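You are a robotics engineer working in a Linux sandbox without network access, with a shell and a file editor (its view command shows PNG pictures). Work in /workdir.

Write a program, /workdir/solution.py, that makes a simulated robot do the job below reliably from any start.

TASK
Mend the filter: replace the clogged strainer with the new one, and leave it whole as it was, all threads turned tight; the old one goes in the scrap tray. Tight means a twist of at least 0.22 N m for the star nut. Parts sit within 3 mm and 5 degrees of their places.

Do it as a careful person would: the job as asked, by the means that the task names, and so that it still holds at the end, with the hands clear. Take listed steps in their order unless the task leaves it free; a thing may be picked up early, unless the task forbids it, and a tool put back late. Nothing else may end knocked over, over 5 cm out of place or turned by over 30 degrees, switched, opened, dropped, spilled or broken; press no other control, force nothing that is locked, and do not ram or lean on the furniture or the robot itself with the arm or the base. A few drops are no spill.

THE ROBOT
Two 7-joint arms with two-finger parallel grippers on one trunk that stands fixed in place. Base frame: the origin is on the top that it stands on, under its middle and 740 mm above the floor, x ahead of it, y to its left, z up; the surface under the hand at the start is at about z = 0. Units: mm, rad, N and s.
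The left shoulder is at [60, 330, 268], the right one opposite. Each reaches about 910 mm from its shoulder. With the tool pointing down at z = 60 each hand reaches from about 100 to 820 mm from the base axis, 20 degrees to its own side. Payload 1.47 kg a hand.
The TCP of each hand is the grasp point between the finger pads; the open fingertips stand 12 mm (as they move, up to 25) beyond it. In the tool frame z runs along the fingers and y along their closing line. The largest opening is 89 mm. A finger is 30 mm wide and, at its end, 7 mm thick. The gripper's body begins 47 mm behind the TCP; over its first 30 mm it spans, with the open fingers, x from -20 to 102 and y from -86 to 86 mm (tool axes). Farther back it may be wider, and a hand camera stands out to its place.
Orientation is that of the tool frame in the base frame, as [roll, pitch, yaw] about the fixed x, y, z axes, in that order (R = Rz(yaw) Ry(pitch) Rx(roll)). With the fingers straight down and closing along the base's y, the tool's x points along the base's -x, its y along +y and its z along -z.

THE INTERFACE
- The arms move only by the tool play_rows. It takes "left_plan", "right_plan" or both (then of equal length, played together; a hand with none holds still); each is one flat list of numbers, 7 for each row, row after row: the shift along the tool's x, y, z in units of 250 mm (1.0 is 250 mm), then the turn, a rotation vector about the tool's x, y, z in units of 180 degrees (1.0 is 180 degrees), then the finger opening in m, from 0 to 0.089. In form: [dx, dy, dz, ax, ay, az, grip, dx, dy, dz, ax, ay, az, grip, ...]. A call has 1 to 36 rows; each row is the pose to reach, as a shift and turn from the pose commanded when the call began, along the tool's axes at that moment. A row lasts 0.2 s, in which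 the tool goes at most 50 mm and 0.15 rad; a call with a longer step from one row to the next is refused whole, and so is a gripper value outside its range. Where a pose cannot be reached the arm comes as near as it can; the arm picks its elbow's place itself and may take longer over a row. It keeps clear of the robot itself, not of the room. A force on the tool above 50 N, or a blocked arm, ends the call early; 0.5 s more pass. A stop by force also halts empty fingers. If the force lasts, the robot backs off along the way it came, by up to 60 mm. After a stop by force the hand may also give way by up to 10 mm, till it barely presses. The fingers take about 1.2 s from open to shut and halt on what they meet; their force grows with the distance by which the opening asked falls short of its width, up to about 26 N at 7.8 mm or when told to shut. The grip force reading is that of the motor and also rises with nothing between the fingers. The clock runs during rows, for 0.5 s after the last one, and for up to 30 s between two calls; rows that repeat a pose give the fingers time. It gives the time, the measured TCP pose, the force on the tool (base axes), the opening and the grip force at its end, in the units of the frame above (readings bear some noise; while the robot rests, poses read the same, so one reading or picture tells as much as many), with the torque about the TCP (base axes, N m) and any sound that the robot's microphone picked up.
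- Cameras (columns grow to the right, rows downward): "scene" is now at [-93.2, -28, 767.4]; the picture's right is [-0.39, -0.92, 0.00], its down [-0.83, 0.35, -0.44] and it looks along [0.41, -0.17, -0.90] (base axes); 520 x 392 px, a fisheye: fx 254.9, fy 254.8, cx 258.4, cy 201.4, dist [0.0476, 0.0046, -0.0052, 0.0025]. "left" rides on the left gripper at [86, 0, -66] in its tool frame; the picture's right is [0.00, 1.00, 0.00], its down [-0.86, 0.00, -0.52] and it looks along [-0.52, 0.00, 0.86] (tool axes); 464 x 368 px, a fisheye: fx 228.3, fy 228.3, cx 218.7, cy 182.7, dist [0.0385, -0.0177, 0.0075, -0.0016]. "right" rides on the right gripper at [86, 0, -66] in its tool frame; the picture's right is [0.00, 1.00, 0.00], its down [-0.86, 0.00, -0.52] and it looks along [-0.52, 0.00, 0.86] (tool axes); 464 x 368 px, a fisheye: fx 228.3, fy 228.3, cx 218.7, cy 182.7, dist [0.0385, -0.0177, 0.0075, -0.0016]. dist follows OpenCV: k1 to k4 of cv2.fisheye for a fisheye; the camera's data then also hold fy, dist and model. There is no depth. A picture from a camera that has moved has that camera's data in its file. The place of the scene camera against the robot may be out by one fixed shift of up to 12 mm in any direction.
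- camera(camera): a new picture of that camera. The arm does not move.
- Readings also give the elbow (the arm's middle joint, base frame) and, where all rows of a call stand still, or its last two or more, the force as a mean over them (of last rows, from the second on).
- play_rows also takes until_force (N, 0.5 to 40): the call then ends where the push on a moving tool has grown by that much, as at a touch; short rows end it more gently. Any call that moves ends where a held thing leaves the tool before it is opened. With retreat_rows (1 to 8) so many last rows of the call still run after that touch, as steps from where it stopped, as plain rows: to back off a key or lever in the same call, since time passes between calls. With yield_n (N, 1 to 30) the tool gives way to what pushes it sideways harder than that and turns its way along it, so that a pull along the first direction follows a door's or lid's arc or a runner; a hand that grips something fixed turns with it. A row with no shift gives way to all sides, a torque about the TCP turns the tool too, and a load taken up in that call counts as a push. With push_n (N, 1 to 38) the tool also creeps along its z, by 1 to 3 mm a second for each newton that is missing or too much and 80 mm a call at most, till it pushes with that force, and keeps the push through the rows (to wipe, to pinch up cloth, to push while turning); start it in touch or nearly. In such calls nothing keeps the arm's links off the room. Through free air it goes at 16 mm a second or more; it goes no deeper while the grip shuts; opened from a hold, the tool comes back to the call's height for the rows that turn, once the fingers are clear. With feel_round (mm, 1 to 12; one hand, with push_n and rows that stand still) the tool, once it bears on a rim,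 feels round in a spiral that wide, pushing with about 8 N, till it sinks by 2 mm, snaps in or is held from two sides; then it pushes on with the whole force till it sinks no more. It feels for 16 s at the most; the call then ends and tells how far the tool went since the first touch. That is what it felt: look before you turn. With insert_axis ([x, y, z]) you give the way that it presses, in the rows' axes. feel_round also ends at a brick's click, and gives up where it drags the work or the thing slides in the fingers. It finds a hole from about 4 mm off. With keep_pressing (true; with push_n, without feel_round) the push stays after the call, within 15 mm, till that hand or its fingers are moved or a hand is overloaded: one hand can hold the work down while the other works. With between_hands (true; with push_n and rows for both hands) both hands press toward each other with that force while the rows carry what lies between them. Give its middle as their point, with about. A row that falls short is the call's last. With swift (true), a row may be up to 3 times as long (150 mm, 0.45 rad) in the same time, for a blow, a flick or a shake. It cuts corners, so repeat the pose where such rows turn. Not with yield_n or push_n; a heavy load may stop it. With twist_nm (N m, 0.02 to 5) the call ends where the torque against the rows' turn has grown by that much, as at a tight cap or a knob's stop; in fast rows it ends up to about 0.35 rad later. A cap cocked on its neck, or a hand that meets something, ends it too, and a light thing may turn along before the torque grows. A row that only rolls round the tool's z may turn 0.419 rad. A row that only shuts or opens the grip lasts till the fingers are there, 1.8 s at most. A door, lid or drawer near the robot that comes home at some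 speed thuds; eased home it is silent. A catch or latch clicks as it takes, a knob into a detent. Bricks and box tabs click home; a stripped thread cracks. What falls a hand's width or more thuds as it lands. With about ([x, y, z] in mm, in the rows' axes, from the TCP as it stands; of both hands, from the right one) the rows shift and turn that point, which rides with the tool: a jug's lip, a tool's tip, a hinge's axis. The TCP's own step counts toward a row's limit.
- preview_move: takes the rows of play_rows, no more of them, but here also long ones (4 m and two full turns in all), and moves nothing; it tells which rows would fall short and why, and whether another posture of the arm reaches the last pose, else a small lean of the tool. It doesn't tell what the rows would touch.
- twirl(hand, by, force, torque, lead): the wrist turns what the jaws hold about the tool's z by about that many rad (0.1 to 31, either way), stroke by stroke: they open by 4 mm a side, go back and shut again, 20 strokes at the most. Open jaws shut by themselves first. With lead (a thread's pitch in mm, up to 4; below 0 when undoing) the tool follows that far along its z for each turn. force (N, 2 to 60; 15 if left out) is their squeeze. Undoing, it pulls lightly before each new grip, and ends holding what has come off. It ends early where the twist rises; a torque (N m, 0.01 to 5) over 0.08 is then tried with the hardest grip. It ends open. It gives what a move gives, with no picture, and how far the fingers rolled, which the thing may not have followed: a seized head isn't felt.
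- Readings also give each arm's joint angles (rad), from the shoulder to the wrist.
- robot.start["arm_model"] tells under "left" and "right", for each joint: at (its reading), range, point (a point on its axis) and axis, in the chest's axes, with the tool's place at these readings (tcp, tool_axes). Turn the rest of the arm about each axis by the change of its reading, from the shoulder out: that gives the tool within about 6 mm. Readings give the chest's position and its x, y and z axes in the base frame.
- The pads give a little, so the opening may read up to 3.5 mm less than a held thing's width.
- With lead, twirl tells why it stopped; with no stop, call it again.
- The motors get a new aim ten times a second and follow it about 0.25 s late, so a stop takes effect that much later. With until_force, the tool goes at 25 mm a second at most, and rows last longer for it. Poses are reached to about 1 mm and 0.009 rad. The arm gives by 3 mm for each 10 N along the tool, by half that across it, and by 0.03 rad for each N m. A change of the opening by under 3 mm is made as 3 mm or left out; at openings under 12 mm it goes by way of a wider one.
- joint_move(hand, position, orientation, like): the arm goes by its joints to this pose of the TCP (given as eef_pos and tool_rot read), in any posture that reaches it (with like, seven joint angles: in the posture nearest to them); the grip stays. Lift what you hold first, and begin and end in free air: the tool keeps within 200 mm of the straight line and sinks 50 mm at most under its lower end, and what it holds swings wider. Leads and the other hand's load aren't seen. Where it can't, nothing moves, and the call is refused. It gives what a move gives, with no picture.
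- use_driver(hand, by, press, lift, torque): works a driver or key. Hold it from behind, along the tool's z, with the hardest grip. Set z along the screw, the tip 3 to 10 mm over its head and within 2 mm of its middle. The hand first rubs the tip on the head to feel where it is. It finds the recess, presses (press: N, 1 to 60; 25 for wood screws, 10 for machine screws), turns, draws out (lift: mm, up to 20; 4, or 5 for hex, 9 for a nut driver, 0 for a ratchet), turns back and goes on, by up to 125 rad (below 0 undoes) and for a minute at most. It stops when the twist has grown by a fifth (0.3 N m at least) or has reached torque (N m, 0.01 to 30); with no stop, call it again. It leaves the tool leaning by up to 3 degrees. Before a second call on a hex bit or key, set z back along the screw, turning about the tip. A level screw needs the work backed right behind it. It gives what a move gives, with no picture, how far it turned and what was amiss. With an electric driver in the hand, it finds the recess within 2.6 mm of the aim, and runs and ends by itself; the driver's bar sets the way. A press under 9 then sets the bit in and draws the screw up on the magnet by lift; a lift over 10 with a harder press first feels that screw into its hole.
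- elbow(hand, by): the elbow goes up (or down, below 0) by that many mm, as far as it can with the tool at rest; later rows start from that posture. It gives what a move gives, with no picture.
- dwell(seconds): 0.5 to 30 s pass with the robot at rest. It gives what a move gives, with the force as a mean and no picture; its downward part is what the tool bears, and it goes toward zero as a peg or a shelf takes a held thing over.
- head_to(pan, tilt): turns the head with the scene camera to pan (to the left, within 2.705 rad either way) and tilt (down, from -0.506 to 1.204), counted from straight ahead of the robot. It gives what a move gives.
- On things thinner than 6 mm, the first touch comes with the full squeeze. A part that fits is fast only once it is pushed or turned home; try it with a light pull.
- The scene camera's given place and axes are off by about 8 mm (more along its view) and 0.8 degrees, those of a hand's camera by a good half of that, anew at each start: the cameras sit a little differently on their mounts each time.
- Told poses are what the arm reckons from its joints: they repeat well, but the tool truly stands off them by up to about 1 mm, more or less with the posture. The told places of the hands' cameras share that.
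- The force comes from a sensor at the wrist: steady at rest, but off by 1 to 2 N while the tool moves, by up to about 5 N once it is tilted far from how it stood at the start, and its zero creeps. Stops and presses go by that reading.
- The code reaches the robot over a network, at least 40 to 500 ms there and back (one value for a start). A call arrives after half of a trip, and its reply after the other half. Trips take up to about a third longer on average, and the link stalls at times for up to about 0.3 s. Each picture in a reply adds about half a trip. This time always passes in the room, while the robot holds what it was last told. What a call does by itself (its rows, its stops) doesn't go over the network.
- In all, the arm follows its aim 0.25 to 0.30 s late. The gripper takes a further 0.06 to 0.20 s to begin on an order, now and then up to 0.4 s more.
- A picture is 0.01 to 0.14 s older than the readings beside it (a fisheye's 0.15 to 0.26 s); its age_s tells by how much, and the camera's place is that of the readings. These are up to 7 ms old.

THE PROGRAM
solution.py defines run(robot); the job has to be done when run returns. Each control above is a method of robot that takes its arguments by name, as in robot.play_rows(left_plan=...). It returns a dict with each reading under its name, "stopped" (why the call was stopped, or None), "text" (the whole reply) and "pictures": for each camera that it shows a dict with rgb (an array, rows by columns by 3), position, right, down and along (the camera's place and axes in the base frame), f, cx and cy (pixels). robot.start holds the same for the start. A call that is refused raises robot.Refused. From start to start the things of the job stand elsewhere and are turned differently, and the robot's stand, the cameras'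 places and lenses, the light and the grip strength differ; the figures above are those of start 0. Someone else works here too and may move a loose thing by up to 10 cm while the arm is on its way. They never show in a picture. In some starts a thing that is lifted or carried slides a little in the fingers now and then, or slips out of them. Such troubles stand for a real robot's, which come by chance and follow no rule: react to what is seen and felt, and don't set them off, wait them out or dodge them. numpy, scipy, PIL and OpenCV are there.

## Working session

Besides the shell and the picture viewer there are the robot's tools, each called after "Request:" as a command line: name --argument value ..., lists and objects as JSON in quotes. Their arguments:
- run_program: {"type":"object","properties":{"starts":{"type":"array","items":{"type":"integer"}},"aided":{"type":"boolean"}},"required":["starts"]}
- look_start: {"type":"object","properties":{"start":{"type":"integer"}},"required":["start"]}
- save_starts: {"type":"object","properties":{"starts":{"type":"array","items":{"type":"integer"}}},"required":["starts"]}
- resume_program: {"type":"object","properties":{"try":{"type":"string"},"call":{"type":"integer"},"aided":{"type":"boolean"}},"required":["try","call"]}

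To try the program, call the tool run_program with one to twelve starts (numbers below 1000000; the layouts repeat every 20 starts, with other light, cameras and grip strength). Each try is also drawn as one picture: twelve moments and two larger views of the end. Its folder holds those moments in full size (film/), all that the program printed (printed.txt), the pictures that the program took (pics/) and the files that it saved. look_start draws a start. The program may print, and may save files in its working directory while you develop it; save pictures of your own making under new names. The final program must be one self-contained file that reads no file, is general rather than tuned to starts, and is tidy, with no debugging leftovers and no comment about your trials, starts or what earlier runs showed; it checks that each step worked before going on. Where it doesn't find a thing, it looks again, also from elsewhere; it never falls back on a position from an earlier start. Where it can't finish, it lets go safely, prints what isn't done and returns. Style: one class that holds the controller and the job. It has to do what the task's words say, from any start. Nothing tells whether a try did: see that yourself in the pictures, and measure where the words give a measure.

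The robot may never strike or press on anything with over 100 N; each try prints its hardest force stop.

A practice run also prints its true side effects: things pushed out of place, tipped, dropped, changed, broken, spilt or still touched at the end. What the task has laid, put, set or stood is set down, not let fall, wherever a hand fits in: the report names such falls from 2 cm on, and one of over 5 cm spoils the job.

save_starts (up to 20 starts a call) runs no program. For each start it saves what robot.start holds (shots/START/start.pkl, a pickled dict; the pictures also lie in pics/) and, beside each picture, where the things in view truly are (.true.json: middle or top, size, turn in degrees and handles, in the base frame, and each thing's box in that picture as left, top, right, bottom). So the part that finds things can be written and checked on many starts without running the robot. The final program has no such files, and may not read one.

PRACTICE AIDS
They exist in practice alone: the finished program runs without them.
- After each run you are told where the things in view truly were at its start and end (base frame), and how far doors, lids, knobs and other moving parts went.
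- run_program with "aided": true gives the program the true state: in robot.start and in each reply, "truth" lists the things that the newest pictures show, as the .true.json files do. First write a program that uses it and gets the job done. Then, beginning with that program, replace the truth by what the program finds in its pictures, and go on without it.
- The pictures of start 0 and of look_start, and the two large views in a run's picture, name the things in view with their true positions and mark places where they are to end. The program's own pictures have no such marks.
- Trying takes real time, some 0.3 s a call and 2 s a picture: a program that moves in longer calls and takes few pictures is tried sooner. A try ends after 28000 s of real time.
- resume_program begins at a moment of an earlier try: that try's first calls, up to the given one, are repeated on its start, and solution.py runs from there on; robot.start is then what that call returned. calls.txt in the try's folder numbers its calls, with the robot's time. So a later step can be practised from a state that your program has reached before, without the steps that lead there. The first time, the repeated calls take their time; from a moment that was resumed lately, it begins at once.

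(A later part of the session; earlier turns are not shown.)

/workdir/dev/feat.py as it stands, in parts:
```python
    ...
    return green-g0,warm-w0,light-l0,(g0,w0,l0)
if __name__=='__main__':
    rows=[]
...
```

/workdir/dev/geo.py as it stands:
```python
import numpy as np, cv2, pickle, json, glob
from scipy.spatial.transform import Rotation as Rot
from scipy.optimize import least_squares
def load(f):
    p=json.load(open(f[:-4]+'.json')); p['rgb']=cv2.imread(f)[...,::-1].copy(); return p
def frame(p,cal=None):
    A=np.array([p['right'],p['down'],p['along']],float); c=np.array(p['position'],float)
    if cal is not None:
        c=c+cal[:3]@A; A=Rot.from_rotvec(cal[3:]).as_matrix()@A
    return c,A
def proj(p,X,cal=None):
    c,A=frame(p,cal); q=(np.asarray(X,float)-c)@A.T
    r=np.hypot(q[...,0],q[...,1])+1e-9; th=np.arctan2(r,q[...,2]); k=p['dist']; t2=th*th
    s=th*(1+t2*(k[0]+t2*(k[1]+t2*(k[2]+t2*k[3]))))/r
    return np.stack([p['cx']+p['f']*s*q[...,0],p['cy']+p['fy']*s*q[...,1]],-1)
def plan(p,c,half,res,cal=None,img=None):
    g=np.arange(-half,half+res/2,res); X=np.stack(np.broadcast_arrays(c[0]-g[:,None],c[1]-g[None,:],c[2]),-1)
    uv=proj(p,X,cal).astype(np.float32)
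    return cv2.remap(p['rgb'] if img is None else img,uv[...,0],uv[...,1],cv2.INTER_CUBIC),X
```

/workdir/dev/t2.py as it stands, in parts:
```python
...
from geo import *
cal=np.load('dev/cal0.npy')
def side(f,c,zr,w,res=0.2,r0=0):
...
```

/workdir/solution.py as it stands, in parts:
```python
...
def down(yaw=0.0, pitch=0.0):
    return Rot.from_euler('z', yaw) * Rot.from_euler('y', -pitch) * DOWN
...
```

View /workdir/my/z.png

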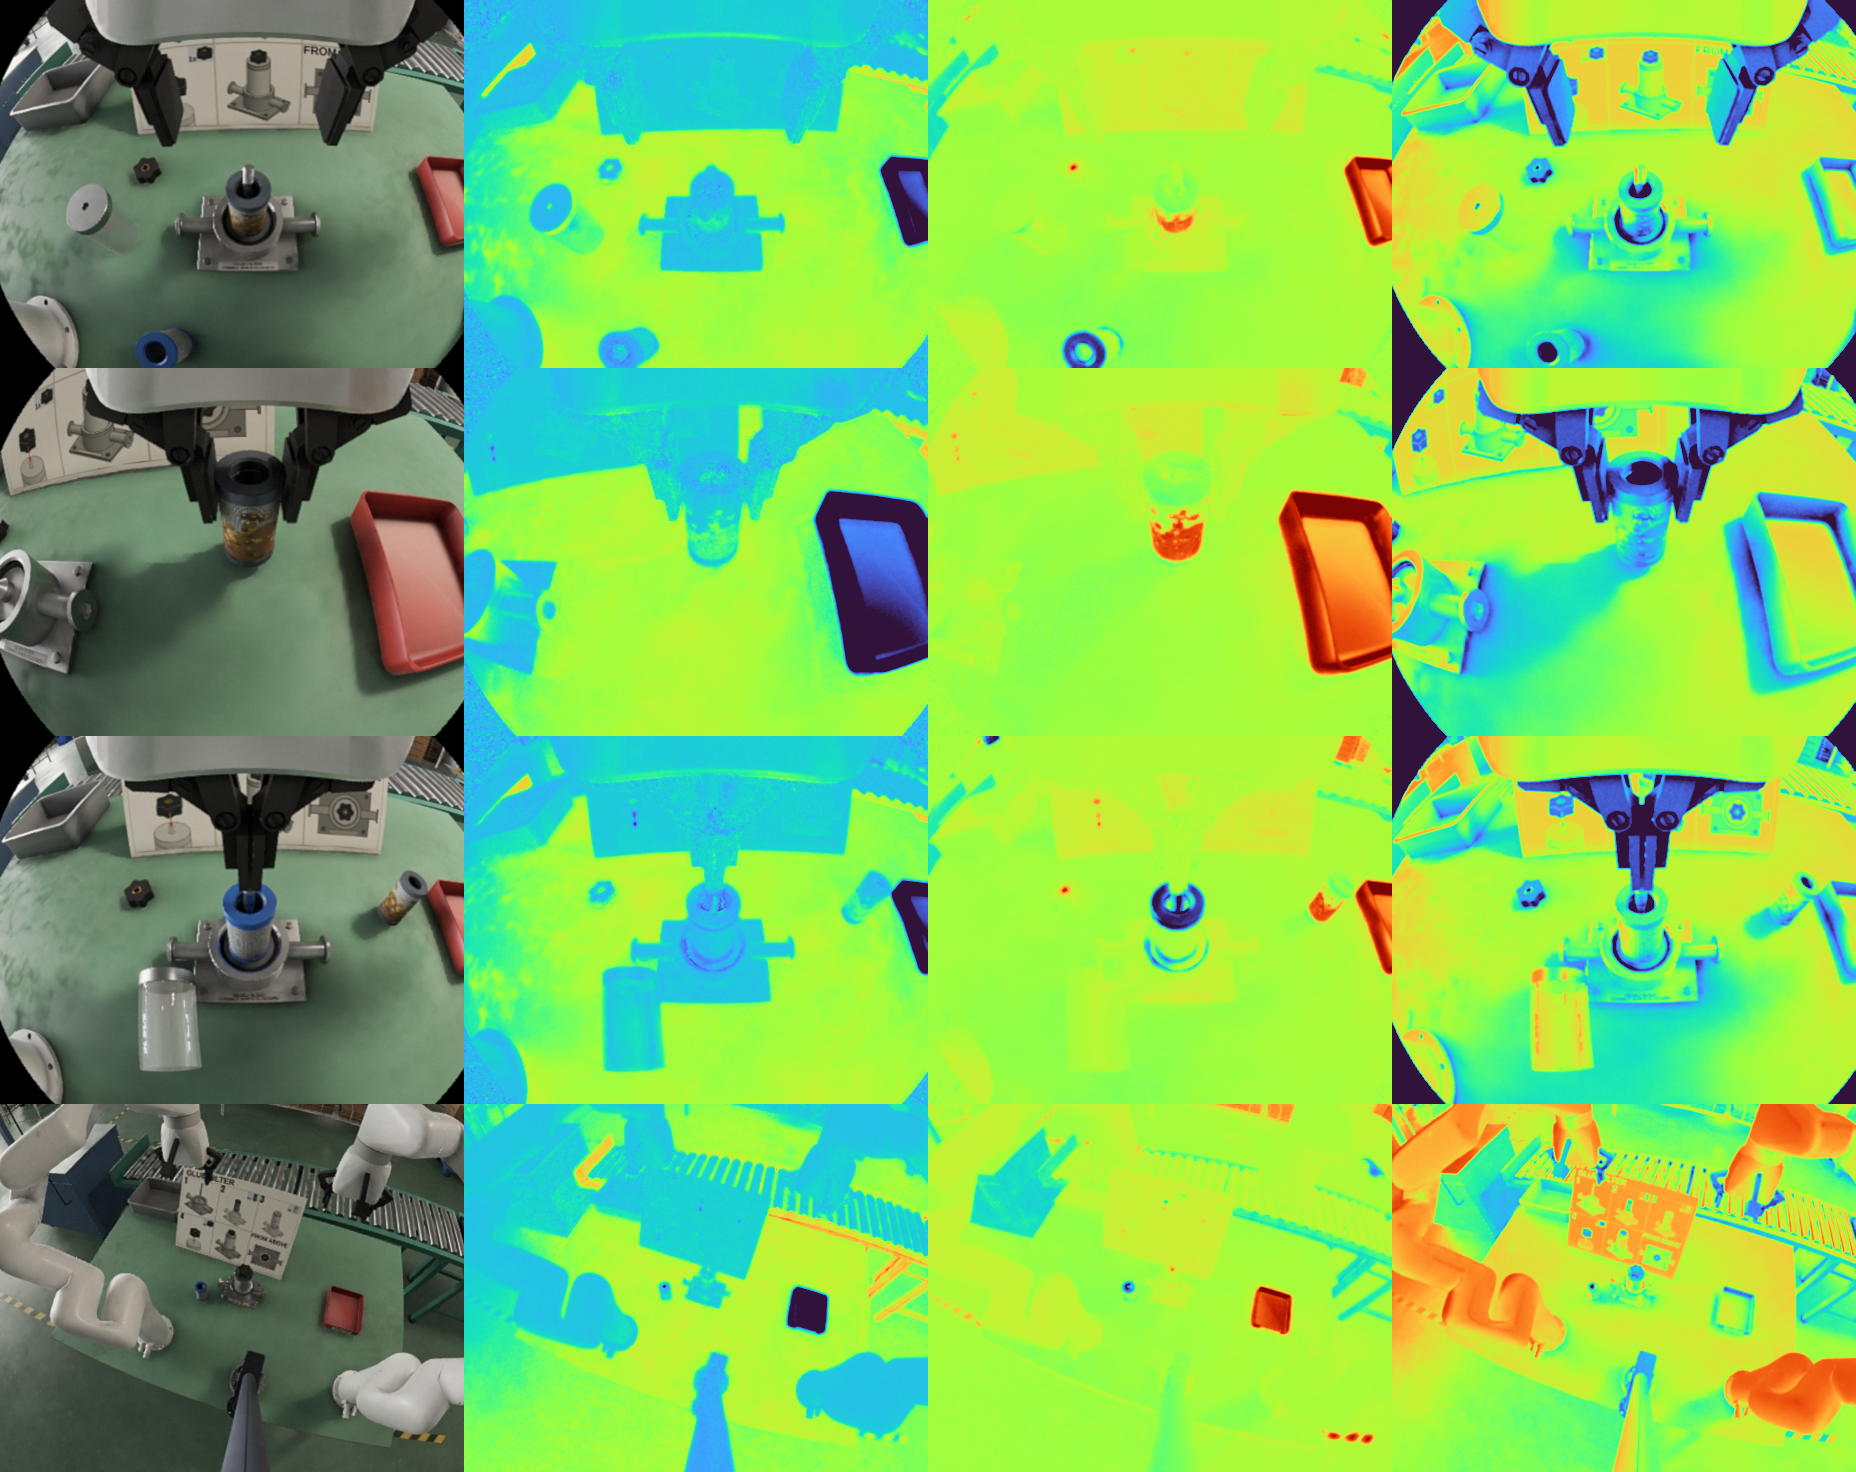

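```bash
mkdir -p /workdir/src; cd /workdir; cat > src/0_head.py <<'E'
"""Mend the glue filter: swap the clogged strainer for the new one and close the filter up tight.

Lengths are in mm, angles in rad, forces in N. A part's pose is a 4 x 4 matrix whose origin is the middle of its
top face and whose z runs up its axis. A hand's aim is [x, y, z, yaw, lean, bank], with the yaw unwrapped.
"""
from types import SimpleNamespace as Record

import cv2
import numpy as np
from scipy.optimize import least_squares
from scipy.spatial.transform import Rotation

SIDE = {'left': 1, 'right': -1}
DOWN = np.diag([-1.0, 1.0, -1.0])
WIDE = 89.0
ROD_TOP = 141.0
TRAY_FLOOR = 4.0
PITCH = 1.25
TIGHT = 0.22

# How the colour changes outward across a rim.
ANY, LIGHTER, WARMER, COOLER = (0, 0, 0), (0.6, 0.6, 0.6), (0.7, 0, -0.7), (-0.7, 0, 0.7)

# seat: height of the top on the filter; grasp: height of the TCP over the top.
# rims: radius, level, lobe height, face that shows it (1 top, -1 bottom), shown from the side, colour change.
# wall: radius and two levels of the plain side. marks: colour, weight, radius, level.
PARTS = {
    'nut': Record(
        name='star nut', radius=20, height=18, seat=148, grasp=8.5, wall=None,
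        rims=[(6.3, 0, 0, 1, False, COOLER), (4, 0, 0, 1, False, WARMER),
              (18.5, 0, 1.5, 1, True, ANY), (18.5, -14, 1.5, -1, True, LIGHTER)],
        marks=[('brass', 0.7, 5.2, 0), ('brass', -0.7, 11, 0), ('dark', 0.3, 12, 0)]),
    'dome': Record(
        name='dome', radius=28, height=90, seat=130, grasp=-8, wall=(27, -32, -85),
        rims=[(28, 0, 0, 1, True, ANY), (4.8, 0, 0, 1, False, ANY),
              (28, -12, 0, 0, True, ANY), (27, -90, 0, -1, True, ANY)],
        marks=[('grey', 0.5, 12, 0), ('grey', 0.5, 23, 0), ('grey', -0.3, 35, 0)]),
    'new': Record(
        name='new strainer', radius=19, height=72, seat=112, grasp=0, wall=(18, -30, -60),
        rims=[(19, 0, 0, 1, True, WARMER), (9.5, -1.5, 0, 1, False, ANY), (19, -8, 0, 0, True, WARMER),
              (18.5, -64, 0, 0, True, COOLER), (19, -72, 0, -1, True, WARMER)],
        marks=[('blue', 1, 15, 0), ('blue', -0.5, 28, 0)]),
    'old': Record(
        name='clogged strainer', radius=19, height=72, seat=112, grasp=0, wall=(18, -30, -60),
        rims=[(19, 0, 0, 1, True, ANY), (9.5, -1.5, 0, 1, False, ANY), (19, -8, 0, 0, True, ANY),
              (18.5, -64, 0, 0, True, COOLER), (19, -72, 0, -1, True, ANY)],
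        marks=[('grey', 0.4, 15, 0), ('brass', 0.8, 12, -75)]),
}


class FilterMender:
    """The controller of both arms and the job that they do."""

E
cat > src/2_see.py <<'E'
    # ---------------------------------------------------------------- pictures

    def view(self, picture, camera):
        """A picture with its camera's geometry and maps of its colours, taken relative to the green bench."""
        rgb = cv2.GaussianBlur(picture['rgb'].astype(np.float32), (0, 0), 0.6)
        log = np.log(rgb + 12)
        green, warm, light = log[..., 1] - (log[..., 0] + log[..., 2]) / 2, log[..., 0] - log[..., 2], log.mean(2)
        bench = green > min(0.12, np.percentile(green, 90))
        green, warm, light = (c - np.median(c[bench]) for c in (green, warm, light))
        ramp = self.ramp
        plain = ramp(abs(warm - 0.05), 0.4, 0.25)
        grey = ramp(green, -0.06, -0.14) * plain
        colours = {'bench': plain - grey, 'grey': grey, 'dark': grey * ramp(light, 0, -0.5),
                   'blue': ramp(warm, -0.25, -0.55), 'brass': ramp(warm, 0.25, 0.6) * ramp(green, -0.4, -0.28),
                   'red': ramp(green, -0.28, -0.4) * ramp(warm, 0.25, 0.45)}
        gx, gy = (cv2.Sobel(log, cv2.CV_32F, *order, scale=0.125) for order in ((1, 0), (0, 1)))
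        xx, xy, yy = (cv2.GaussianBlur(g.sum(2), (0, 0), 1.0) for g in (gx * gx, gx * gy, gy * gy))
        view = Record(camera=camera, picture=picture, rgb=rgb, colours=colours,
                      grain=np.dstack([xx - yy, 2 * xy]) / (xx + yy + 0.003)[..., None],
                      middle=np.array([picture['cx'], picture['cy']]), focal=np.array([picture['f'], picture['fy']]),
                      lens=list(picture['dist'])[::-1] + [1])
        return self.mounted(view, self.mount[camera])

    @staticmethod
    def mounted(view, mount):
        """The view with its camera shifted and turned by the error of its mount."""
        axes = np.array([view.picture[key] for key in ('right', 'down', 'along')], float)
        view.centre = np.array(view.picture['position'], float) + mount[:3] @ axes
        view.axes = Rotation.from_rotvec(mount[3:]).as_matrix() @ axes
        return view

    @staticmethod
    def ramp(value, zero, one):
        return np.clip((value - zero) / (one - zero), 0, 1)

    @staticmethod
    def project(view, points):
        q = (points - view.centre) @ view.axes.T
        radius = np.hypot(q[..., 0], q[..., 1]) + 1e-9
        angle = np.minimum(np.arctan2(radius, q[..., 2]), 1.6)
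        return view.middle + view.focal * q[..., :2] * (angle * np.polyval(view.lens, angle ** 2) / radius)[..., None]

    @staticmethod
    def sample(image, pixels):
        """The image at these pixels, and zero outside it."""
        flat = pixels.reshape(-1, 2).astype(np.float32)
        padded = np.resize(flat, (len(flat) // 1024 + 1, 1024, 2))
        values = cv2.remap(image, padded, None, cv2.INTER_LINEAR).reshape((-1,) + image.shape[2:])
        return values[:len(flat)].reshape(pixels.shape[:-1] + image.shape[2:])

    @staticmethod
    def ring(radius, level, count=12):
        angle = np.arange(count) * 2 * np.pi / count
        return np.stack([radius * np.cos(angle), radius * np.sin(angle), np.full(count, float(level))], 1)

    @staticmethod
    def pose(place, turn=(0, 0, 0)):
        """Poses from places and rotation vectors, one or many of either."""
        place, turn = np.broadcast_arrays(np.asarray(place, float), np.asarray(turn, float))
        pose = np.tile(np.eye(4), place.shape[:-1] + (1, 1))
        pose[..., :3, :3] = Rotation.from_rotvec(turn.reshape(-1, 3).copy()).as_matrix().reshape(place.shape + (3,))
        pose[..., :3, 3] = place
        return pose

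    @staticmethod
    def carry(pose, points):
        return points @ np.swapaxes(pose[..., :3, :3], -1, -2) + pose[..., None, :3, 3]

    @staticmethod
    def grid(*axes):
        return np.stack(np.meshgrid(*axes, indexing='ij'), -1).reshape(-1, len(axes)).astype(float)

    def outline(self, view, part, poses):
        """Points of a part's rims and walls at each pose, with their pixels, normals and visibility."""
        shape = PARTS[part]
        eye = np.einsum('ni,nij->nj', view.centre - poses[:, :3, 3], poses[:, :3, :3])
        pieces = []
        for radius, level, lobes, face, side, cue in shape.rims:
            angle = np.linspace(0, 2 * np.pi, 48 if radius > 12 else 20, endpoint=False)
            points, ahead = (np.stack([np.cos(a), np.sin(a), 0 * a], 1) * (radius + lobes * np.cos(6 * a))[:, None]
                             + [0, 0, level] for a in (angle, angle + 0.01))
            outward = np.cross(ahead - points, [0, 0, 1])
            outward /= np.linalg.norm(outward, axis=1, keepdims=True)
            sight = eye[:, None] - points
            sight /= np.linalg.norm(sight, axis=2, keepdims=True)
            seen = (face * sight[..., 2] > 0.2) | (side & ((outward * sight).sum(2) > 0.12))
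            pieces.append((points, ahead, outward, np.tile(cue, (len(angle), 1)), seen[..., None]))
        for way in (1, -1) if shape.wall else ():
            radius, top, bottom = shape.wall
            distance = np.hypot(eye[:, 0], eye[:, 1]) + 1e-9
            angle = np.arctan2(eye[:, 1], eye[:, 0]) + way * np.arccos(np.minimum(radius / distance, 1))
            outward = np.stack([np.cos(angle), np.sin(angle), 0 * angle], 1)[:, None]
            points = radius * outward + np.linspace(top, bottom, 10)[:, None] * [0, 0, 1]
            pieces.append((points, points + [0, 0, 0.2], outward, ANY, (distance > 2 * radius)[:, None, None]))
        points, ahead, outward, cues, seen = (
            np.concatenate(column, 1) for column in zip(*(np.broadcast_arrays(*piece) for piece in pieces)))
        pixels, tangent, beyond = (self.project(view, self.carry(poses, p)) for p in (points, ahead, points + outward))
        normals = (tangent - pixels)[..., ::-1] * [1, -1]
        normals /= np.linalg.norm(normals, axis=2, keepdims=True) + 1e-9
        normals *= np.sign((normals * (beyond - pixels)).sum(2, keepdims=True))
        return points, pixels, normals, cues, seen[..., 0]

    def colour_match(self, view, marks, poses):
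        return sum(weight * self.sample(view.colours[colour],
                                        self.project(view, self.carry(poses, self.ring(radius, level)))).mean(-1)
                   for colour, weight, radius, level in marks)

    def edge_match(self, view, part, poses):
        _, pixels, normals, _, seen = self.outline(view, part, poses)
        grain = self.sample(view.grain, pixels)
        nx, ny = normals[..., 0], normals[..., 1]
        agreement = grain[..., 0] * (nx * nx - ny * ny) + grain[..., 1] * 2 * nx * ny
        return (agreement * seen).sum(1) / np.maximum(seen.sum(1), 1)

    def nearest_edges(self, view, part, pose, reach):
        """The visible outline points, and how far along its normal and how strong the edge near each one is."""
        points, pixels, normals, cues, seen = (a[0] for a in self.outline(view, part, pose[None]))
        points, pixels, normals, cues = points[seen], pixels[seen], normals[seen], cues[seen]
        steps = np.arange(-reach - 1, reach + 1.1, 0.5)
        line = pixels[:, None] + normals[:, None] * steps[:, None]
        profile = sum(self.sample(view.rgb, line + k * normals[:, None, ::-1] * [1, -1]) for k in (-1, 0, 1)) / 3
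        slope = (profile[:, 2:] - profile[:, :-2]) / (profile.mean((1, 2), keepdims=True) + 20)
        strength = np.where(cues.any(1)[:, None], (slope * cues[:, None]).sum(2), np.linalg.norm(slope, axis=2))
        before, here, after = strength[:, :-2], strength[:, 1:-1], strength[:, 2:]
        peaks = here * (here >= before) * (here > after) * np.exp(-0.5 * (steps[2:-2] / reach) ** 2)
        best = np.arange(len(points)), peaks.argmax(1)
        shift = 0.25 * (after - before)[best] / np.maximum((2 * here - before - after)[best], 1e-6)
        offsets = steps[2:-2][best[1]] + np.clip(shift, -0.25, 0.25)
        return points, pixels, normals, offsets, self.ramp(peaks[best], 0.015, 0.07)

    def fit(self, view, part, start, freedom, frame):
        """Refine a pose on the picture's edges. freedom: how far it may shift and tilt along frame's axes."""
        freedom = np.append(freedom, 0.5)

        def moved(change):
            change = change * freedom
            pose = start.copy()
            pose[:3, :3] = (Rotation.from_rotvec(frame[:, :2] @ change[3:5]).as_matrix() @ start[:3, :3]
                            @ Rotation.from_rotvec([0, 0, change[5] * (part == 'nut')]).as_matrix())
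            pose[:3, 3] += frame @ change[:3]
            return pose

        change = np.zeros(6)
        for reach in (4, 3, 2, 2, 1.5):
            points, pixels, normals, offsets, weights = self.nearest_edges(view, part, moved(change), reach)

            def misses(trial):
                return ((self.project(view, self.carry(moved(trial), points)) - pixels) * normals).sum(1) - offsets

            miss = misses(change)
            slopes = np.stack([misses(change + 1e-3 * unit) - miss for unit in np.eye(6)], 1) / 1e-3
            step = np.zeros(6)
            for _ in range(5):
                weighted = slopes.T * weights / (1 + ((miss + slopes @ step) / (0.3 * reach)) ** 2)
                step = -np.linalg.solve(weighted @ slopes + np.eye(6), weighted @ miss + change)
            change += step
        *_, offsets, weights = self.nearest_edges(view, part, moved(change), 2.5)
        return moved(change), (weights * (abs(offsets) < 1)).sum() / max(len(weights), 1)

    def best_pose(self, view, part, poses, freedom, frame=np.eye(3), marks=None):
        """The best fit near any of the poses, with its colour match and the share of its outline that is seen."""
        marks = marks or PARTS[part].marks
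        colour = self.colour_match(view, marks, poses)
        keep = np.argsort(-colour)[:1500 if part != 'nut' else 300]
        poses, colour = poses[keep], colour[keep]
        if part == 'nut':
            poses = (poses[:, None] @ self.pose(0, np.outer(np.arange(5), [0, 0, np.pi / 15]))).reshape(-1, 4, 4)
            colour = np.repeat(colour, 5)
        score = 0.5 * colour + self.edge_match(view, part, poses)
        fits = []
        for _ in range(3):
            start = poses[score.argmax()]
            pose, share = self.fit(view, part, start, freedom, frame)
            fits.append(Record(pose=pose, share=share, colour=self.colour_match(view, marks, pose)))
            score[np.linalg.norm(poses[:, :3, 3] - start[:3, 3], axis=1) < 4] -= 10
        return max(fits, key=lambda fit: fit.share + 0.5 * fit.colour)

E
cat > dev/tsee.py <<'E'
import sys,json,glob,time,numpy as np,cv2
sys.path.insert(0,'dev')
from geo import load
ns={}
exec(open('src/0_head.py').read()+open('src/2_see.py').read(),ns)
M=ns['FilterMender']; PARTS=ns['PARTS']; Rot=ns['Rotation']
m=M(); m.mount={'left':np.load('dev/cal0.npy'),'right':np.zeros(6),'scene':np.zeros(6)}
def draw(v,part,pose,S=3,half=75,label=''):
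    pts,px,n,off,w=m.nearest_edges(v,part,pose,2.5)
    c=(px.min(0)+px.max(0))/2; x0,y0=(c-half).astype(int)
    im=cv2.copyMakeBorder(np.ascontiguousarray(v.picture['rgb'][...,::-1]),200,200,200,200,0)[y0+200:y0+200+2*half,x0+200:x0+200+2*half]
    im=cv2.resize((255*(im/255.)**0.75).astype(np.uint8),None,fx=S,fy=S,interpolation=cv2.INTER_CUBIC)
    for p,o,ww in zip(px,off,w):
        q=((p-[x0,y0]+0.5)*S-0.5)*16
        cv2.circle(im,(int(q[0]),int(q[1])),16,(0,255,0) if abs(o)<1 and ww>0.5 else (0,0,255),-1,cv2.LINE_AA,4)
    im=im[::-1,::-1].copy(); cv2.putText(im,label,(3,14),0,0.45,(0,255,255),1); return im
def sheet(ims,out,cols=4):
    ims=list(ims)
    while len(ims)%cols: ims.append(ims[0]*0)
    cv2.imwrite(out,np.vstack([np.hstack(ims[r:r+cols]) for r in range(0,len(ims),cols)]))
def toolpose(p):
    A=np.array([p['right'],p['down'],p['along']],float)
    C=np.array([[0,1,0],[-0.856,0,-0.5169],[-0.5169,0,0.856]])
    R=A.T@C; T=np.eye(4); T[:3,:3]=R; T[:3,3]=np.array(p['position'])-R@[86,0,-66]; return T
if __name__=='__main__':
    ims=[]
    f=lambda r,n:glob.glob(f'runs/{r:03d}_*/pics/{n:03d}_left.png')[0]
    for r,n,part,z in [(3,19,'nut',148),(3,35,'nut',148),(6,111,'nut',18),(6,111,'dome',90),(6,111,'old',112),(6,136,'old',72),(8,185,'new',72),(8,190,'new',72),(8,228,'dome',90),(8,220,'new',112)]:
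        t=time.time(); v=m.view(load(f(r,n)),'left')
        P=m.pose(m.grid(np.arange(50,400,2.),np.arange(-200,300,2.),[z]))
        b=m.best_pose(v,part,P,[10,10,.3,.003,.003])
        print(r,n,part,b.pose[:3,3].round(2),round(b.share,2),round(float(b.colour),2),round(time.time()-t,2))
        ims.append(draw(v,part,b.pose,label=f'{n} {part}'))
    for r,n,part in [(6,70,'nut'),(6,78,'nut'),(6,91,'dome'),(6,101,'dome'),(6,104,'dome'),(6,116,'old'),(6,125,'old'),(6,129,'old'),(8,193,'new'),(8,196,'new')]:
        t=time.time(); p=load(f(r,n)); v=m.view(p,'left'); T=toolpose(p)
        g=m.grid(np.arange(-8,8.1,1.),[0],np.arange(-8,16.1,1.),[0],np.arange(-.3,.31,.05),[0])
        P=T@m.pose(g[:,:3]+[0,0,PARTS[part].grasp],g[:,3:])@np.diag([-1.,1,-1,1])
        b=m.best_pose(v,part,P,[10,1,10,.01,.3],T[:3,:3]); h=np.linalg.inv(T)@b.pose
        print(r,n,part,h[:3,3].round(2),np.degrees(h[:2,2]).round(2),round(b.share,2),round(float(b.colour),2),round(time.time()-t,2),T[:3,3].round(1))
        ims.append(draw(v,part,b.pose,label=f'{n} {part}'))
    sheet(ims,'my/z.png',4)
E
python3 dev/tsee.py
```

```text
3 19 nut [239.87  49.39 148.03] 0.75 0.87 1.49
3 35 nut [240.33  50.97 148.08] 0.71 0.7 1.22
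6 111 nut [330.12 196.67  18.02] 0.8 0.7 1.07
6 111 dome [231.73 219.34  89.91] 0.74 0.99 1.09
6 111 old [240.21  49.28 111.93] 0.82 0.79 1.08
6 136 old [ 298.49 -152.31   71.93] 0.94 0.87 1.07
8 185 new [ 98.27 128.54  71.99] 0.72 1.0 1.17
8 190 new [101.02 128.93  71.89] 0.89 1.0 0.97
8 228 dome [190.27 263.65  89.86] 0.71 1.0 1.04
8 220 new [240.02  49.91 111.83] 0.63 0.92 1.01
6 70 nut [1.55 0.5  9.2 ] [-0.42  0.03] 0.83 1.0 0.51 [239.5  49.9 231.1]
6 78 nut [1.69 0.38 9.16] [-0.77  0.02] 0.84 1.0 0.5 [330.2 200.1  40.9]
6 91 dome [-0.75  0.38 -7.37] [-1.2 -0. ] 0.7 0.76 0.62 [240.   50.2 122.4]
6 101 dome [-0.7   0.35 -7.41] [-1.09  0.05] 0.81 0.74 0.57 [239.9  50.1 240.2]
6 104 dome [-0.55  0.33 -7.56] [-1.1   0.04] 0.85 0.77 0.64 [229.9 220.   94.8]
6 116 old [-2.53  0.28  1.02] [-0.3   0.13] 0.86 1.04 0.68 [238.9  49.3 111.7]
6 125 old [-2.46  0.24  0.89] [-0.4   0.14] 0.91 1.08 0.69 [239.1  49.5 239.5]
6 129 old [-2.17  0.22  0.73] [-0.3   0.02] 0.93 1.03 0.64 [ 298.7 -150.1   85.3]
8 193 new [-0.45  0.38  1.6 ] [-0.28  0.61] 0.82 0.97 0.69 [101.7 130.2  72.6]
8 196 new [-0.63  0.55  1.84] [-0.32  0.71] 0.82 0.91 0.66 [100.4 129.  230.2]
```

View /workdir/my/z.png

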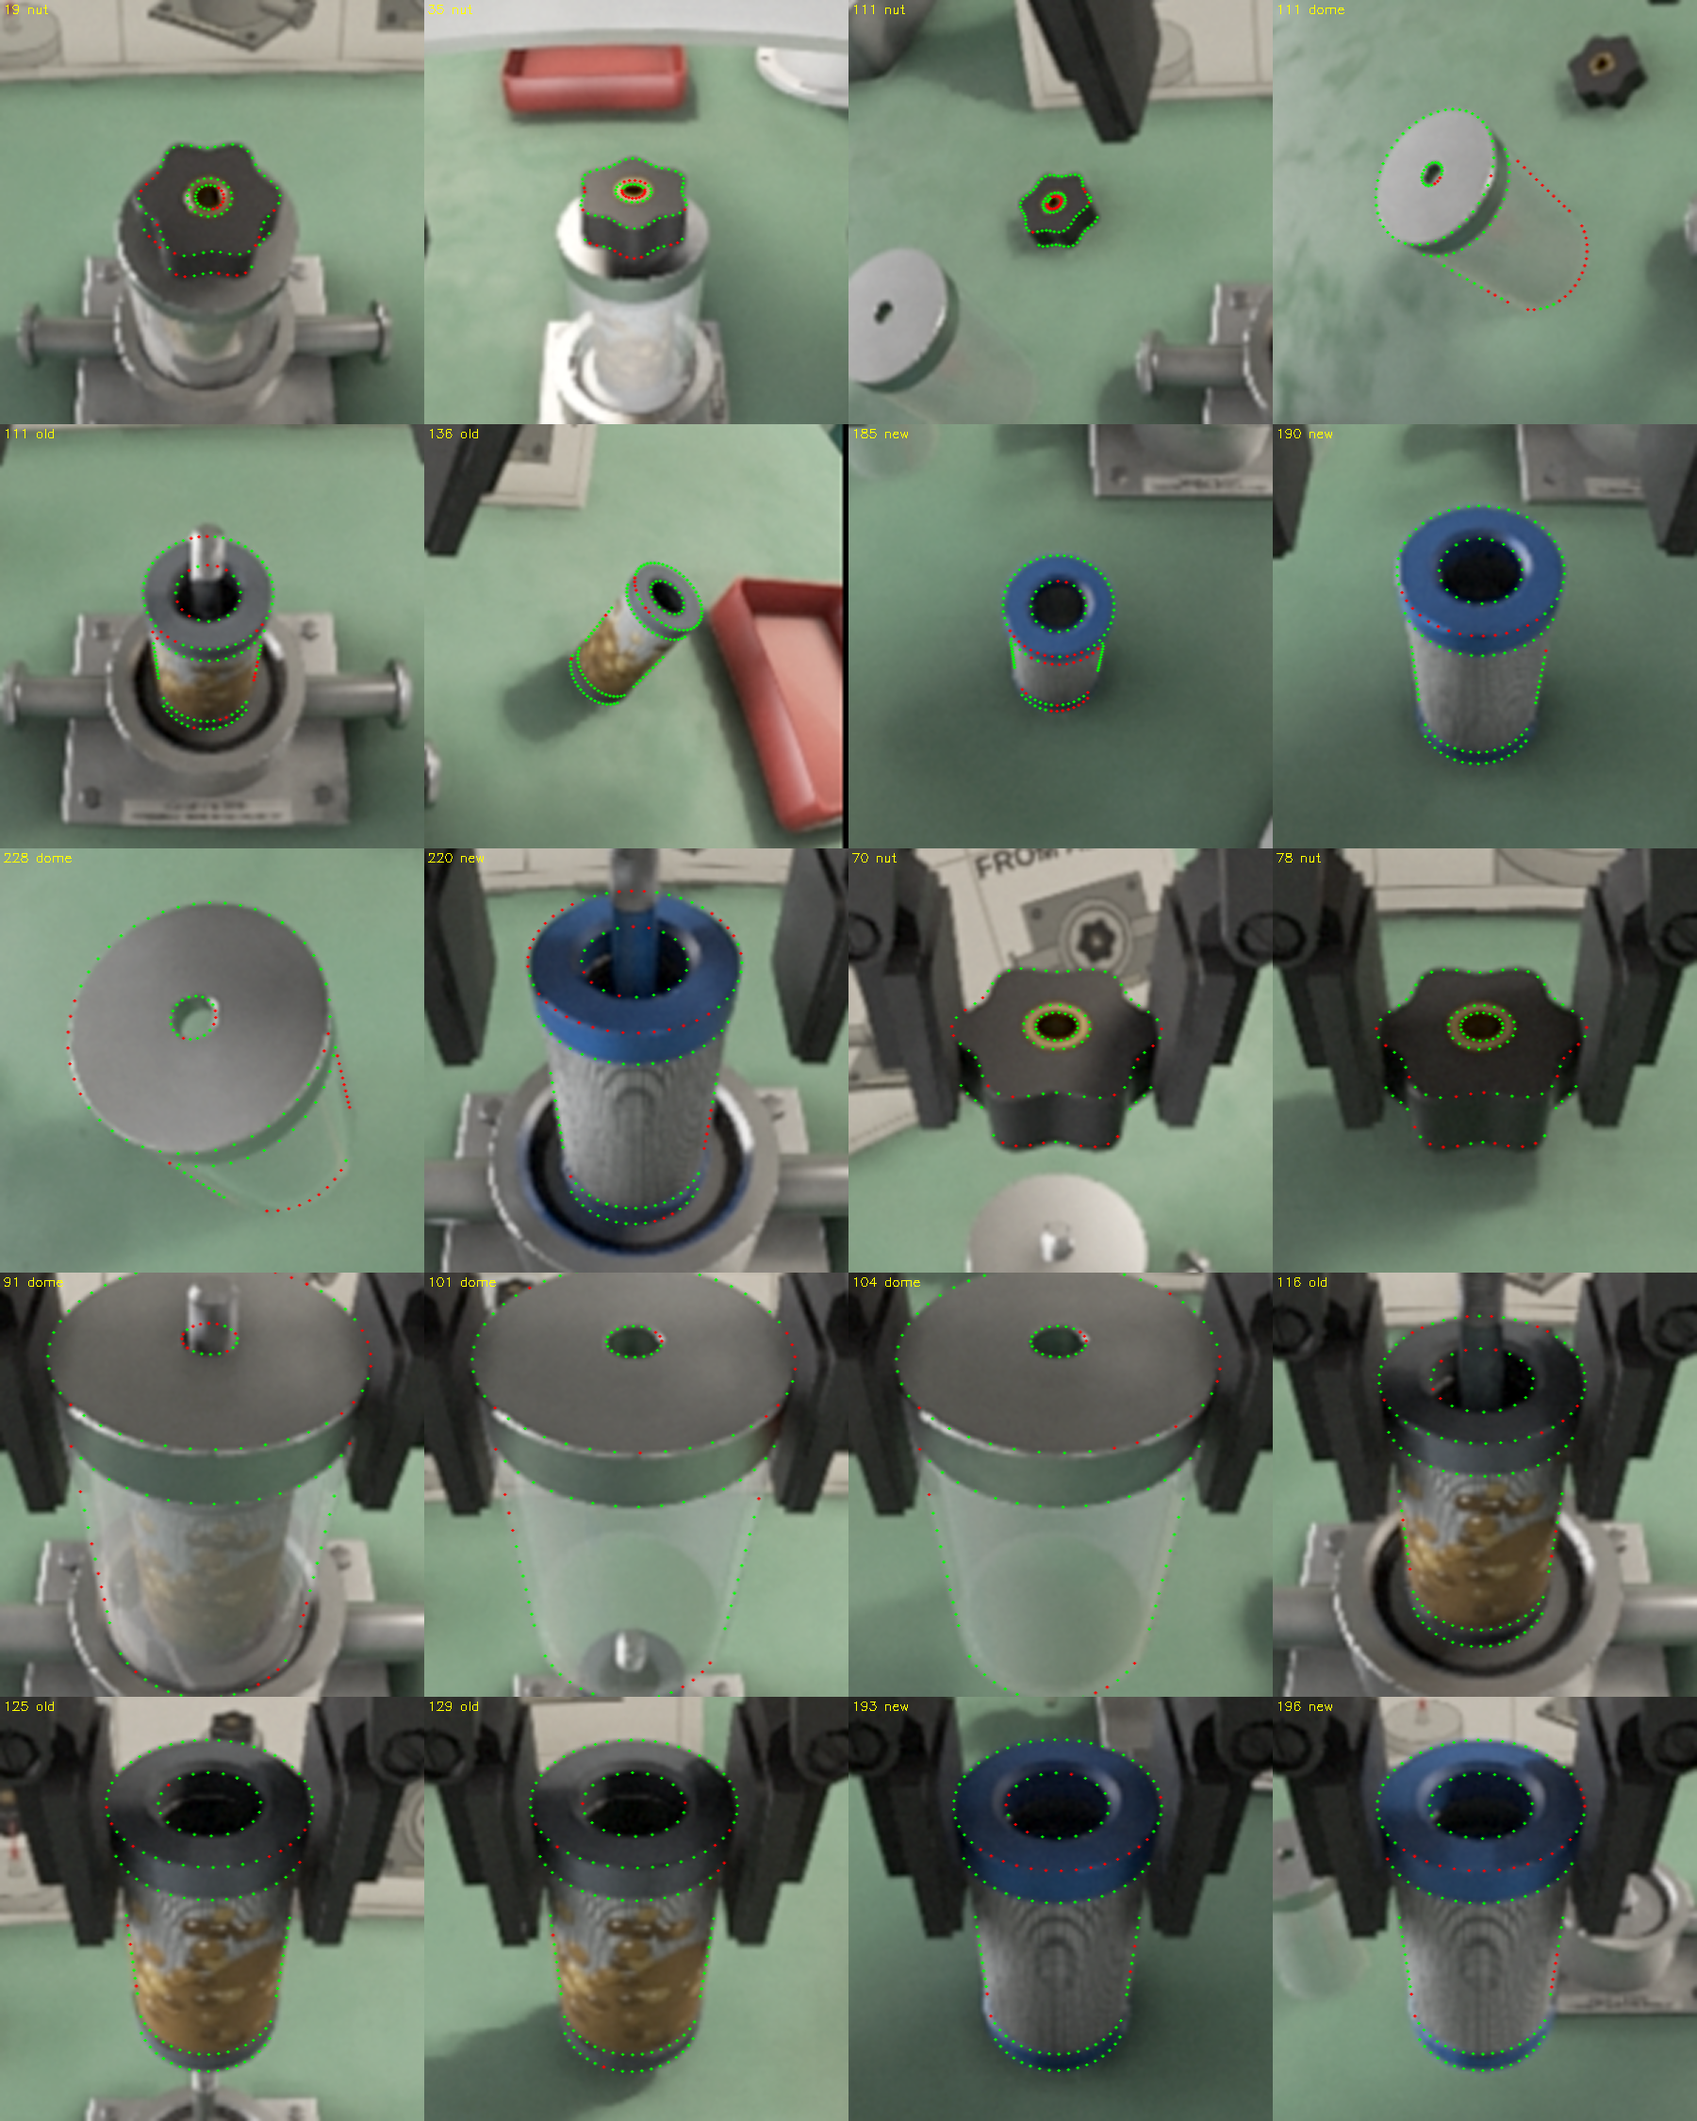

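```bash
cd /workdir; sed -i 's/(18.5, -14, 1.5, -1, True, LIGHTER)/(18.5, -15, 1.5, -1, True, LIGHTER)/; s/seat=148, grasp=8.5/seat=148, grasp=9/' src/0_head.py
python3 - <<'E'
s=open('src/0_head.py').read()
s=s.replace("""TIGHT = 0.22
""","""TIGHT = 0.22
STROKE = 4.0
UP = np.array([0, 0, 1.0, 0, 0, 0])

# The map of the bench: its cells' size and the lines of their middles.
CELL = 5
MAP_X, MAP_Y = np.arange(-100, 700, CELL), np.arange(-650, 650, CELL)

# How far a fitted pose may shift along and tilt about the axes: at rest on its foot, and between the fingers.
STANDING, HELD = (10, 10, 0.2, 0.002, 0.002), (10, 1, 10, 0.01, 0.3)
""")
s=s.replace("""

class FilterMender:""","""FILTER_MARKS = [('dark', 1, 12, 0), ('grey', 1, 42, -142), ('bench', 1, 100, -148)]


class FilterMender:""")
s+='''    def __init__(self, robot):
        self.robot = robot
        self.readings = robot.start
        self.aim = {hand: self.measured(hand, 0) for hand in SIDE}
        self.grip = {hand: WIDE for hand in SIDE}
        self.mount = {camera: np.zeros(6) for camera in ('scene', *SIDE)}
        self.bare = np.zeros((len(MAP_X), len(MAP_Y)), bool)
        self.axis = {}
        self.places = {}
        self.tray = None
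        self.main = 'left'
        self.held = None

'''
open('src/0_head.py','w').write(s)
E
cat > src/1_move.py <<'E'
    # ---------------------------------------------------------------- moving

    @classmethod
    def tool(cls, aim):
        """The tool's pose at one aim or at many."""
        aim = np.asarray(aim, float)
        pose = cls.pose(aim[..., :3])
        pose[..., :3, :3] = Rotation.from_euler('ZYX', aim[..., 3:] * [1, -1, 1]).as_matrix() @ DOWN
        return pose

    def measured(self, hand, near_yaw):
        turn = Rotation.from_euler('xyz', self.readings[hand + '_tool_rot']).as_matrix() @ DOWN
        angles = Rotation.from_matrix(turn).as_euler('ZYX') * [1, -1, 1]
        angles[0] += 2 * np.pi * round((near_yaw - angles[0]) / (2 * np.pi))
        return np.append(self.readings[hand + '_eef_pos'], angles)

    def actual(self, hand):
        return self.measured(hand, self.aim[hand][3])

    def force(self, hand):
        return np.array(self.readings.get(hand + '_mean force', self.readings[hand + '_force']))

    def plan(self, hand, aims, grips):
        """The rows that take a hand through these aims."""
        steps = np.linalg.inv(self.tool(self.aim[hand])) @ self.tool(aims)
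        turns = Rotation.from_matrix(steps[:, :3, :3]).as_rotvec()
        for before, turn in zip(turns, turns[1:]):
            if np.linalg.norm(turn - before) > np.pi:
                turn *= 1 - 2 * np.pi / np.linalg.norm(turn)
        rows = np.column_stack([steps[:, :3, 3] / 250, turns / np.pi, np.broadcast_to(grips, len(aims)) / 1000])
        return {hand + '_plan': rows.ravel().tolist()}

    def play(self, hand, aims, grips=None, **limits):
        """Take a hand through the aims. True if it got to the last one, False if a given limit stopped it."""
        aims = np.array(aims)
        grips = np.broadcast_to(self.grip[hand] if grips is None else grips, len(aims))
        for first in range(0, len(aims), 36):
            start, rows = self.aim[hand], aims[first:first + 36]
            self.readings = self.robot.play_rows(**self.plan(hand, rows, grips[first:first + 36]), **limits)
            self.aim[hand], self.grip[hand] = rows[-1].copy(), grips[first + len(rows) - 1]
            actual = self.measured(hand, (start[3] + rows[-1, 3]) / 2)
            miss = abs(actual - rows[-1])
            if self.readings['stopped'] or miss[:3].max() > 6 or miss[3:].max() > 0.08:
                way = (rows[-1] - start)[:3]
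                self.aim[hand] = actual
                if 'until_force' in limits and way.any() and miss[3:].max() < 0.03:
                    self.aim[hand] = start + (rows[-1] - start) * ((actual - start)[:3] @ way) / (way @ way)
                self.check_hold(hand)
                if limits:
                    return False
                raise InterruptedError(f"the {hand} hand was stopped: {self.readings['stopped'] or 'out of reach'}")
            self.check_hold(hand)
        return True

    def check_hold(self, hand):
        if self.held and self.held.hand == hand:
            left = 'left the' in (self.readings['stopped'] or '')
            if left or self.readings[hand + '_finger_gap'] < 12:
                name, self.held = PARTS[self.held.part].name, None
                raise InterruptedError(f'the {name} slipped out of the fingers')

    @staticmethod
    def line(start, goal, step=45):
        """Aims along a straight move, each within a row's reach of the one before."""
        change = abs(goal - start)
        count = max(np.linalg.norm(change[:3]) / step, change[3:].sum() / (0.14 if change[:2].any() else 0.13), 1)
        return np.linspace(start, goal, int(np.ceil(count)) + 1)[1:]

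    def move(self, hand, goal, step=45, **limits):
        return self.play(hand, self.line(self.aim[hand], goal, step), **limits)

    def rise(self, hand, by, step=45, **limits):
        return self.move(hand, self.aim[hand] + by * UP, step, **limits)

    def set_grip(self, hand, opening):
        self.play(hand, [self.aim[hand]] * 2, opening)

    def rest(self, seconds=0.5):
        self.readings = self.robot.dwell(seconds=seconds)

    @staticmethod
    def polar(hand, place):
        """Distance and heading of one place or many from a hand's shoulder."""
        x, y = place[..., 0] - 60, place[..., 1] - 330 * SIDE[hand]
        return np.hypot(x, y), np.arctan2(y, x)

    def facing(self, hand, place):
        """The aim at a place with the camera toward the robot, as far as the wrist's range lets it be."""
        yaw = SIDE[hand] * max(0, SIDE[hand] * self.polar(hand, np.asarray(place))[1] + 0.4)
        return np.array([*place, yaw, 0, 0], float)

    def route(self, hand, goal):
        """The legs of a way to the goal: up, across above all that stands there and round the shoulder, and down."""
        start = self.aim[hand]
        across = np.linspace(start, goal, 200)
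        distance, heading = self.polar(hand, across)
        bulge = np.maximum(min(distance[0], distance[-1], 250) - distance, 0)
        across[:, :2] += bulge[:, None] * np.column_stack([np.cos(heading), np.sin(heading)])
        lowest = (across[::8, 2] - self.clearance(across[::8], self.hull(hand), self.relief(15))).max() + 10
        across[:, 2] = np.linspace(max(start[2], lowest), max(goal[2], lowest), len(across))
        steps = abs(np.diff(across, axis=0))
        rows = np.append(0, np.maximum(np.linalg.norm(steps[:, :3], axis=1) / 45, steps[:, 3:].sum(1) / 0.14).cumsum())
        marks = np.linspace(0, rows[-1], int(rows[-1]) + 2)[1:]
        legs = [np.column_stack([np.interp(marks, rows, column) for column in across.T])]
        if across[0, 2] > start[2] + 1:
            legs.insert(0, self.line(start, across[0]))
        if across[-1, 2] > goal[2] + 1:
            legs.append(self.line(across[-1], goal))
        else:
            legs[-1][-1] = goal
        return legs

    def reaches(self, hand, goal, *further):
        aims = np.vstack(self.route(hand, goal))
        aims = np.vstack([aims[::-1][::max(3, len(aims) // 30 + 1)][::-1], *further])
        try:
            return 'fall short' not in self.robot.preview_move(**self.plan(hand, aims, self.grip[hand]))['text']
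        except self.robot.Refused:
            return False

    def travel(self, hand, goal, opening=None):
        """Go to an aim through free air, after sending the other hand out of the way."""
        self.make_way(hand)
        self.follow(hand, goal, opening)

    def follow(self, hand, goal, opening=None):
        for leg in self.route(hand, goal):
            self.play(hand, leg, opening)
            self.aim[hand] += 0.3 * (self.actual(hand) - self.aim[hand])

    def make_way(self, hand):
        self.withdraw('left' if hand == 'right' else 'right')

    def withdraw(self, hand):
        home = self.facing(hand, (300, 450 * SIDE[hand], 340))
        if np.linalg.norm((home - self.aim[hand])[:3]) > 20:
            self.follow(hand, home, WIDE)

    # ---------------------------------------------------------------- room to move

    def note_bench(self, view):
        """Mark the cells of the map that this view shows as bare bench."""
        bench = cv2.erode(view.colours['bench'] * (view.rgb.mean(2) > 35), np.ones((3, 3), np.uint8))
        seen = self.sample(bench, self.project(view, self.grid(MAP_X, MAP_Y, [0])))
        self.bare |= seen.reshape(self.bare.shape) > 0.8

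    def relief(self, margin, without=None):
        """Heights over the map, widened by a margin. What isn't known is taken to rise steeply from its edge."""
        x, y = np.meshgrid(MAP_X, MAP_Y, indexing='ij')

        def within(place, radius):
            return np.hypot(x - place[0], y - place[1]) <= radius

        if not self.axis:
            return np.full(x.shape, 270.0)
        covered = cv2.morphologyEx((~self.bare).astype(np.uint8), cv2.MORPH_OPEN, np.ones((2, 2), np.uint8))
        heights = np.minimum(2.8 * CELL * cv2.distanceTransform(covered, cv2.DIST_L2, 5), 270).astype(float)
        axis = self.axis[self.main]
        heights[within(axis, 95) & (covered > 0)] = 38
        heights[within(axis, 40)] = 46
        if self.tray is not None:
            heights[self.tray_depth(x, y) > -12] = 0
            heights[abs(self.tray_depth(x, y) - 4) < 5] = 36
        for part, pose in self.places.items():
            if not within(axis, 95)[within(pose[:3, 3], CELL)].any():
                heights[within(pose[:3, 3], PARTS[part].radius + 25) & (heights < 75)] = 0
        for part, pose in self.places.items():
            shape = PARTS[part]
            for point in self.carry(pose, np.outer(np.linspace(0, 1, 6), [0, 0, -shape.height])) * (part != without):
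                top = point[2] + shape.radius * np.hypot(*pose[:2, 2])
                heights = np.maximum(heights, top * within(point, shape.radius) * (part != without))
        if without is None or self.where(without) != 'filter':
            heights = np.maximum(heights, ROD_TOP * within(axis, 7))
        size = 2 * round(margin / CELL) + 1
        return cv2.dilate(heights, cv2.getStructuringElement(cv2.MORPH_ELLIPSE, (size, size)))

    def hull(self, hand, opening=None):
        """Points of the gripper and of what it holds, in the tool's frame."""
        held = self.held if self.held and self.held.hand == hand else None
        half = (opening or self.readings[hand + '_finger_gap']) / 2
        boxes = [(-40, 40, 0, half + 42, -137, -47), (40, 105, 0, 50, -137, -47),
                 (-18, 18, half, half + 36, -47, -14), (-15, 15, half, half + 9, -14, 24)]
        points = np.vstack([self.grid(*(np.linspace(low, high, int((high - low) / step) + 2) for low, high, step
                                        in zip(box[::2], box[1::2], (13, 13, 45)))) for box in boxes])
        points = np.vstack([points, points * [1, -1, 1]])
        if held:
            shape = PARTS[held.part]
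            rings = [self.ring(radius, level) for radius in (8, shape.radius) for level in (0, -shape.height)]
            points = np.vstack([points, self.carry(held.pose, np.vstack(rings))])
        return points

    def clearance(self, aims, hull, heights):
        """How far the hull stays above the heights at one aim or at each of many."""
        points = self.carry(self.tool(aims), hull)
        rows, columns = (np.clip(np.rint((points[..., i] - line[0]) / CELL).astype(int), 0, len(line) - 1)
                         for i, line in enumerate((MAP_X, MAP_Y)))
        return (points[..., 2] - heights[rows, columns]).min(-1)

    def choose(self, options, hull, without, lift):
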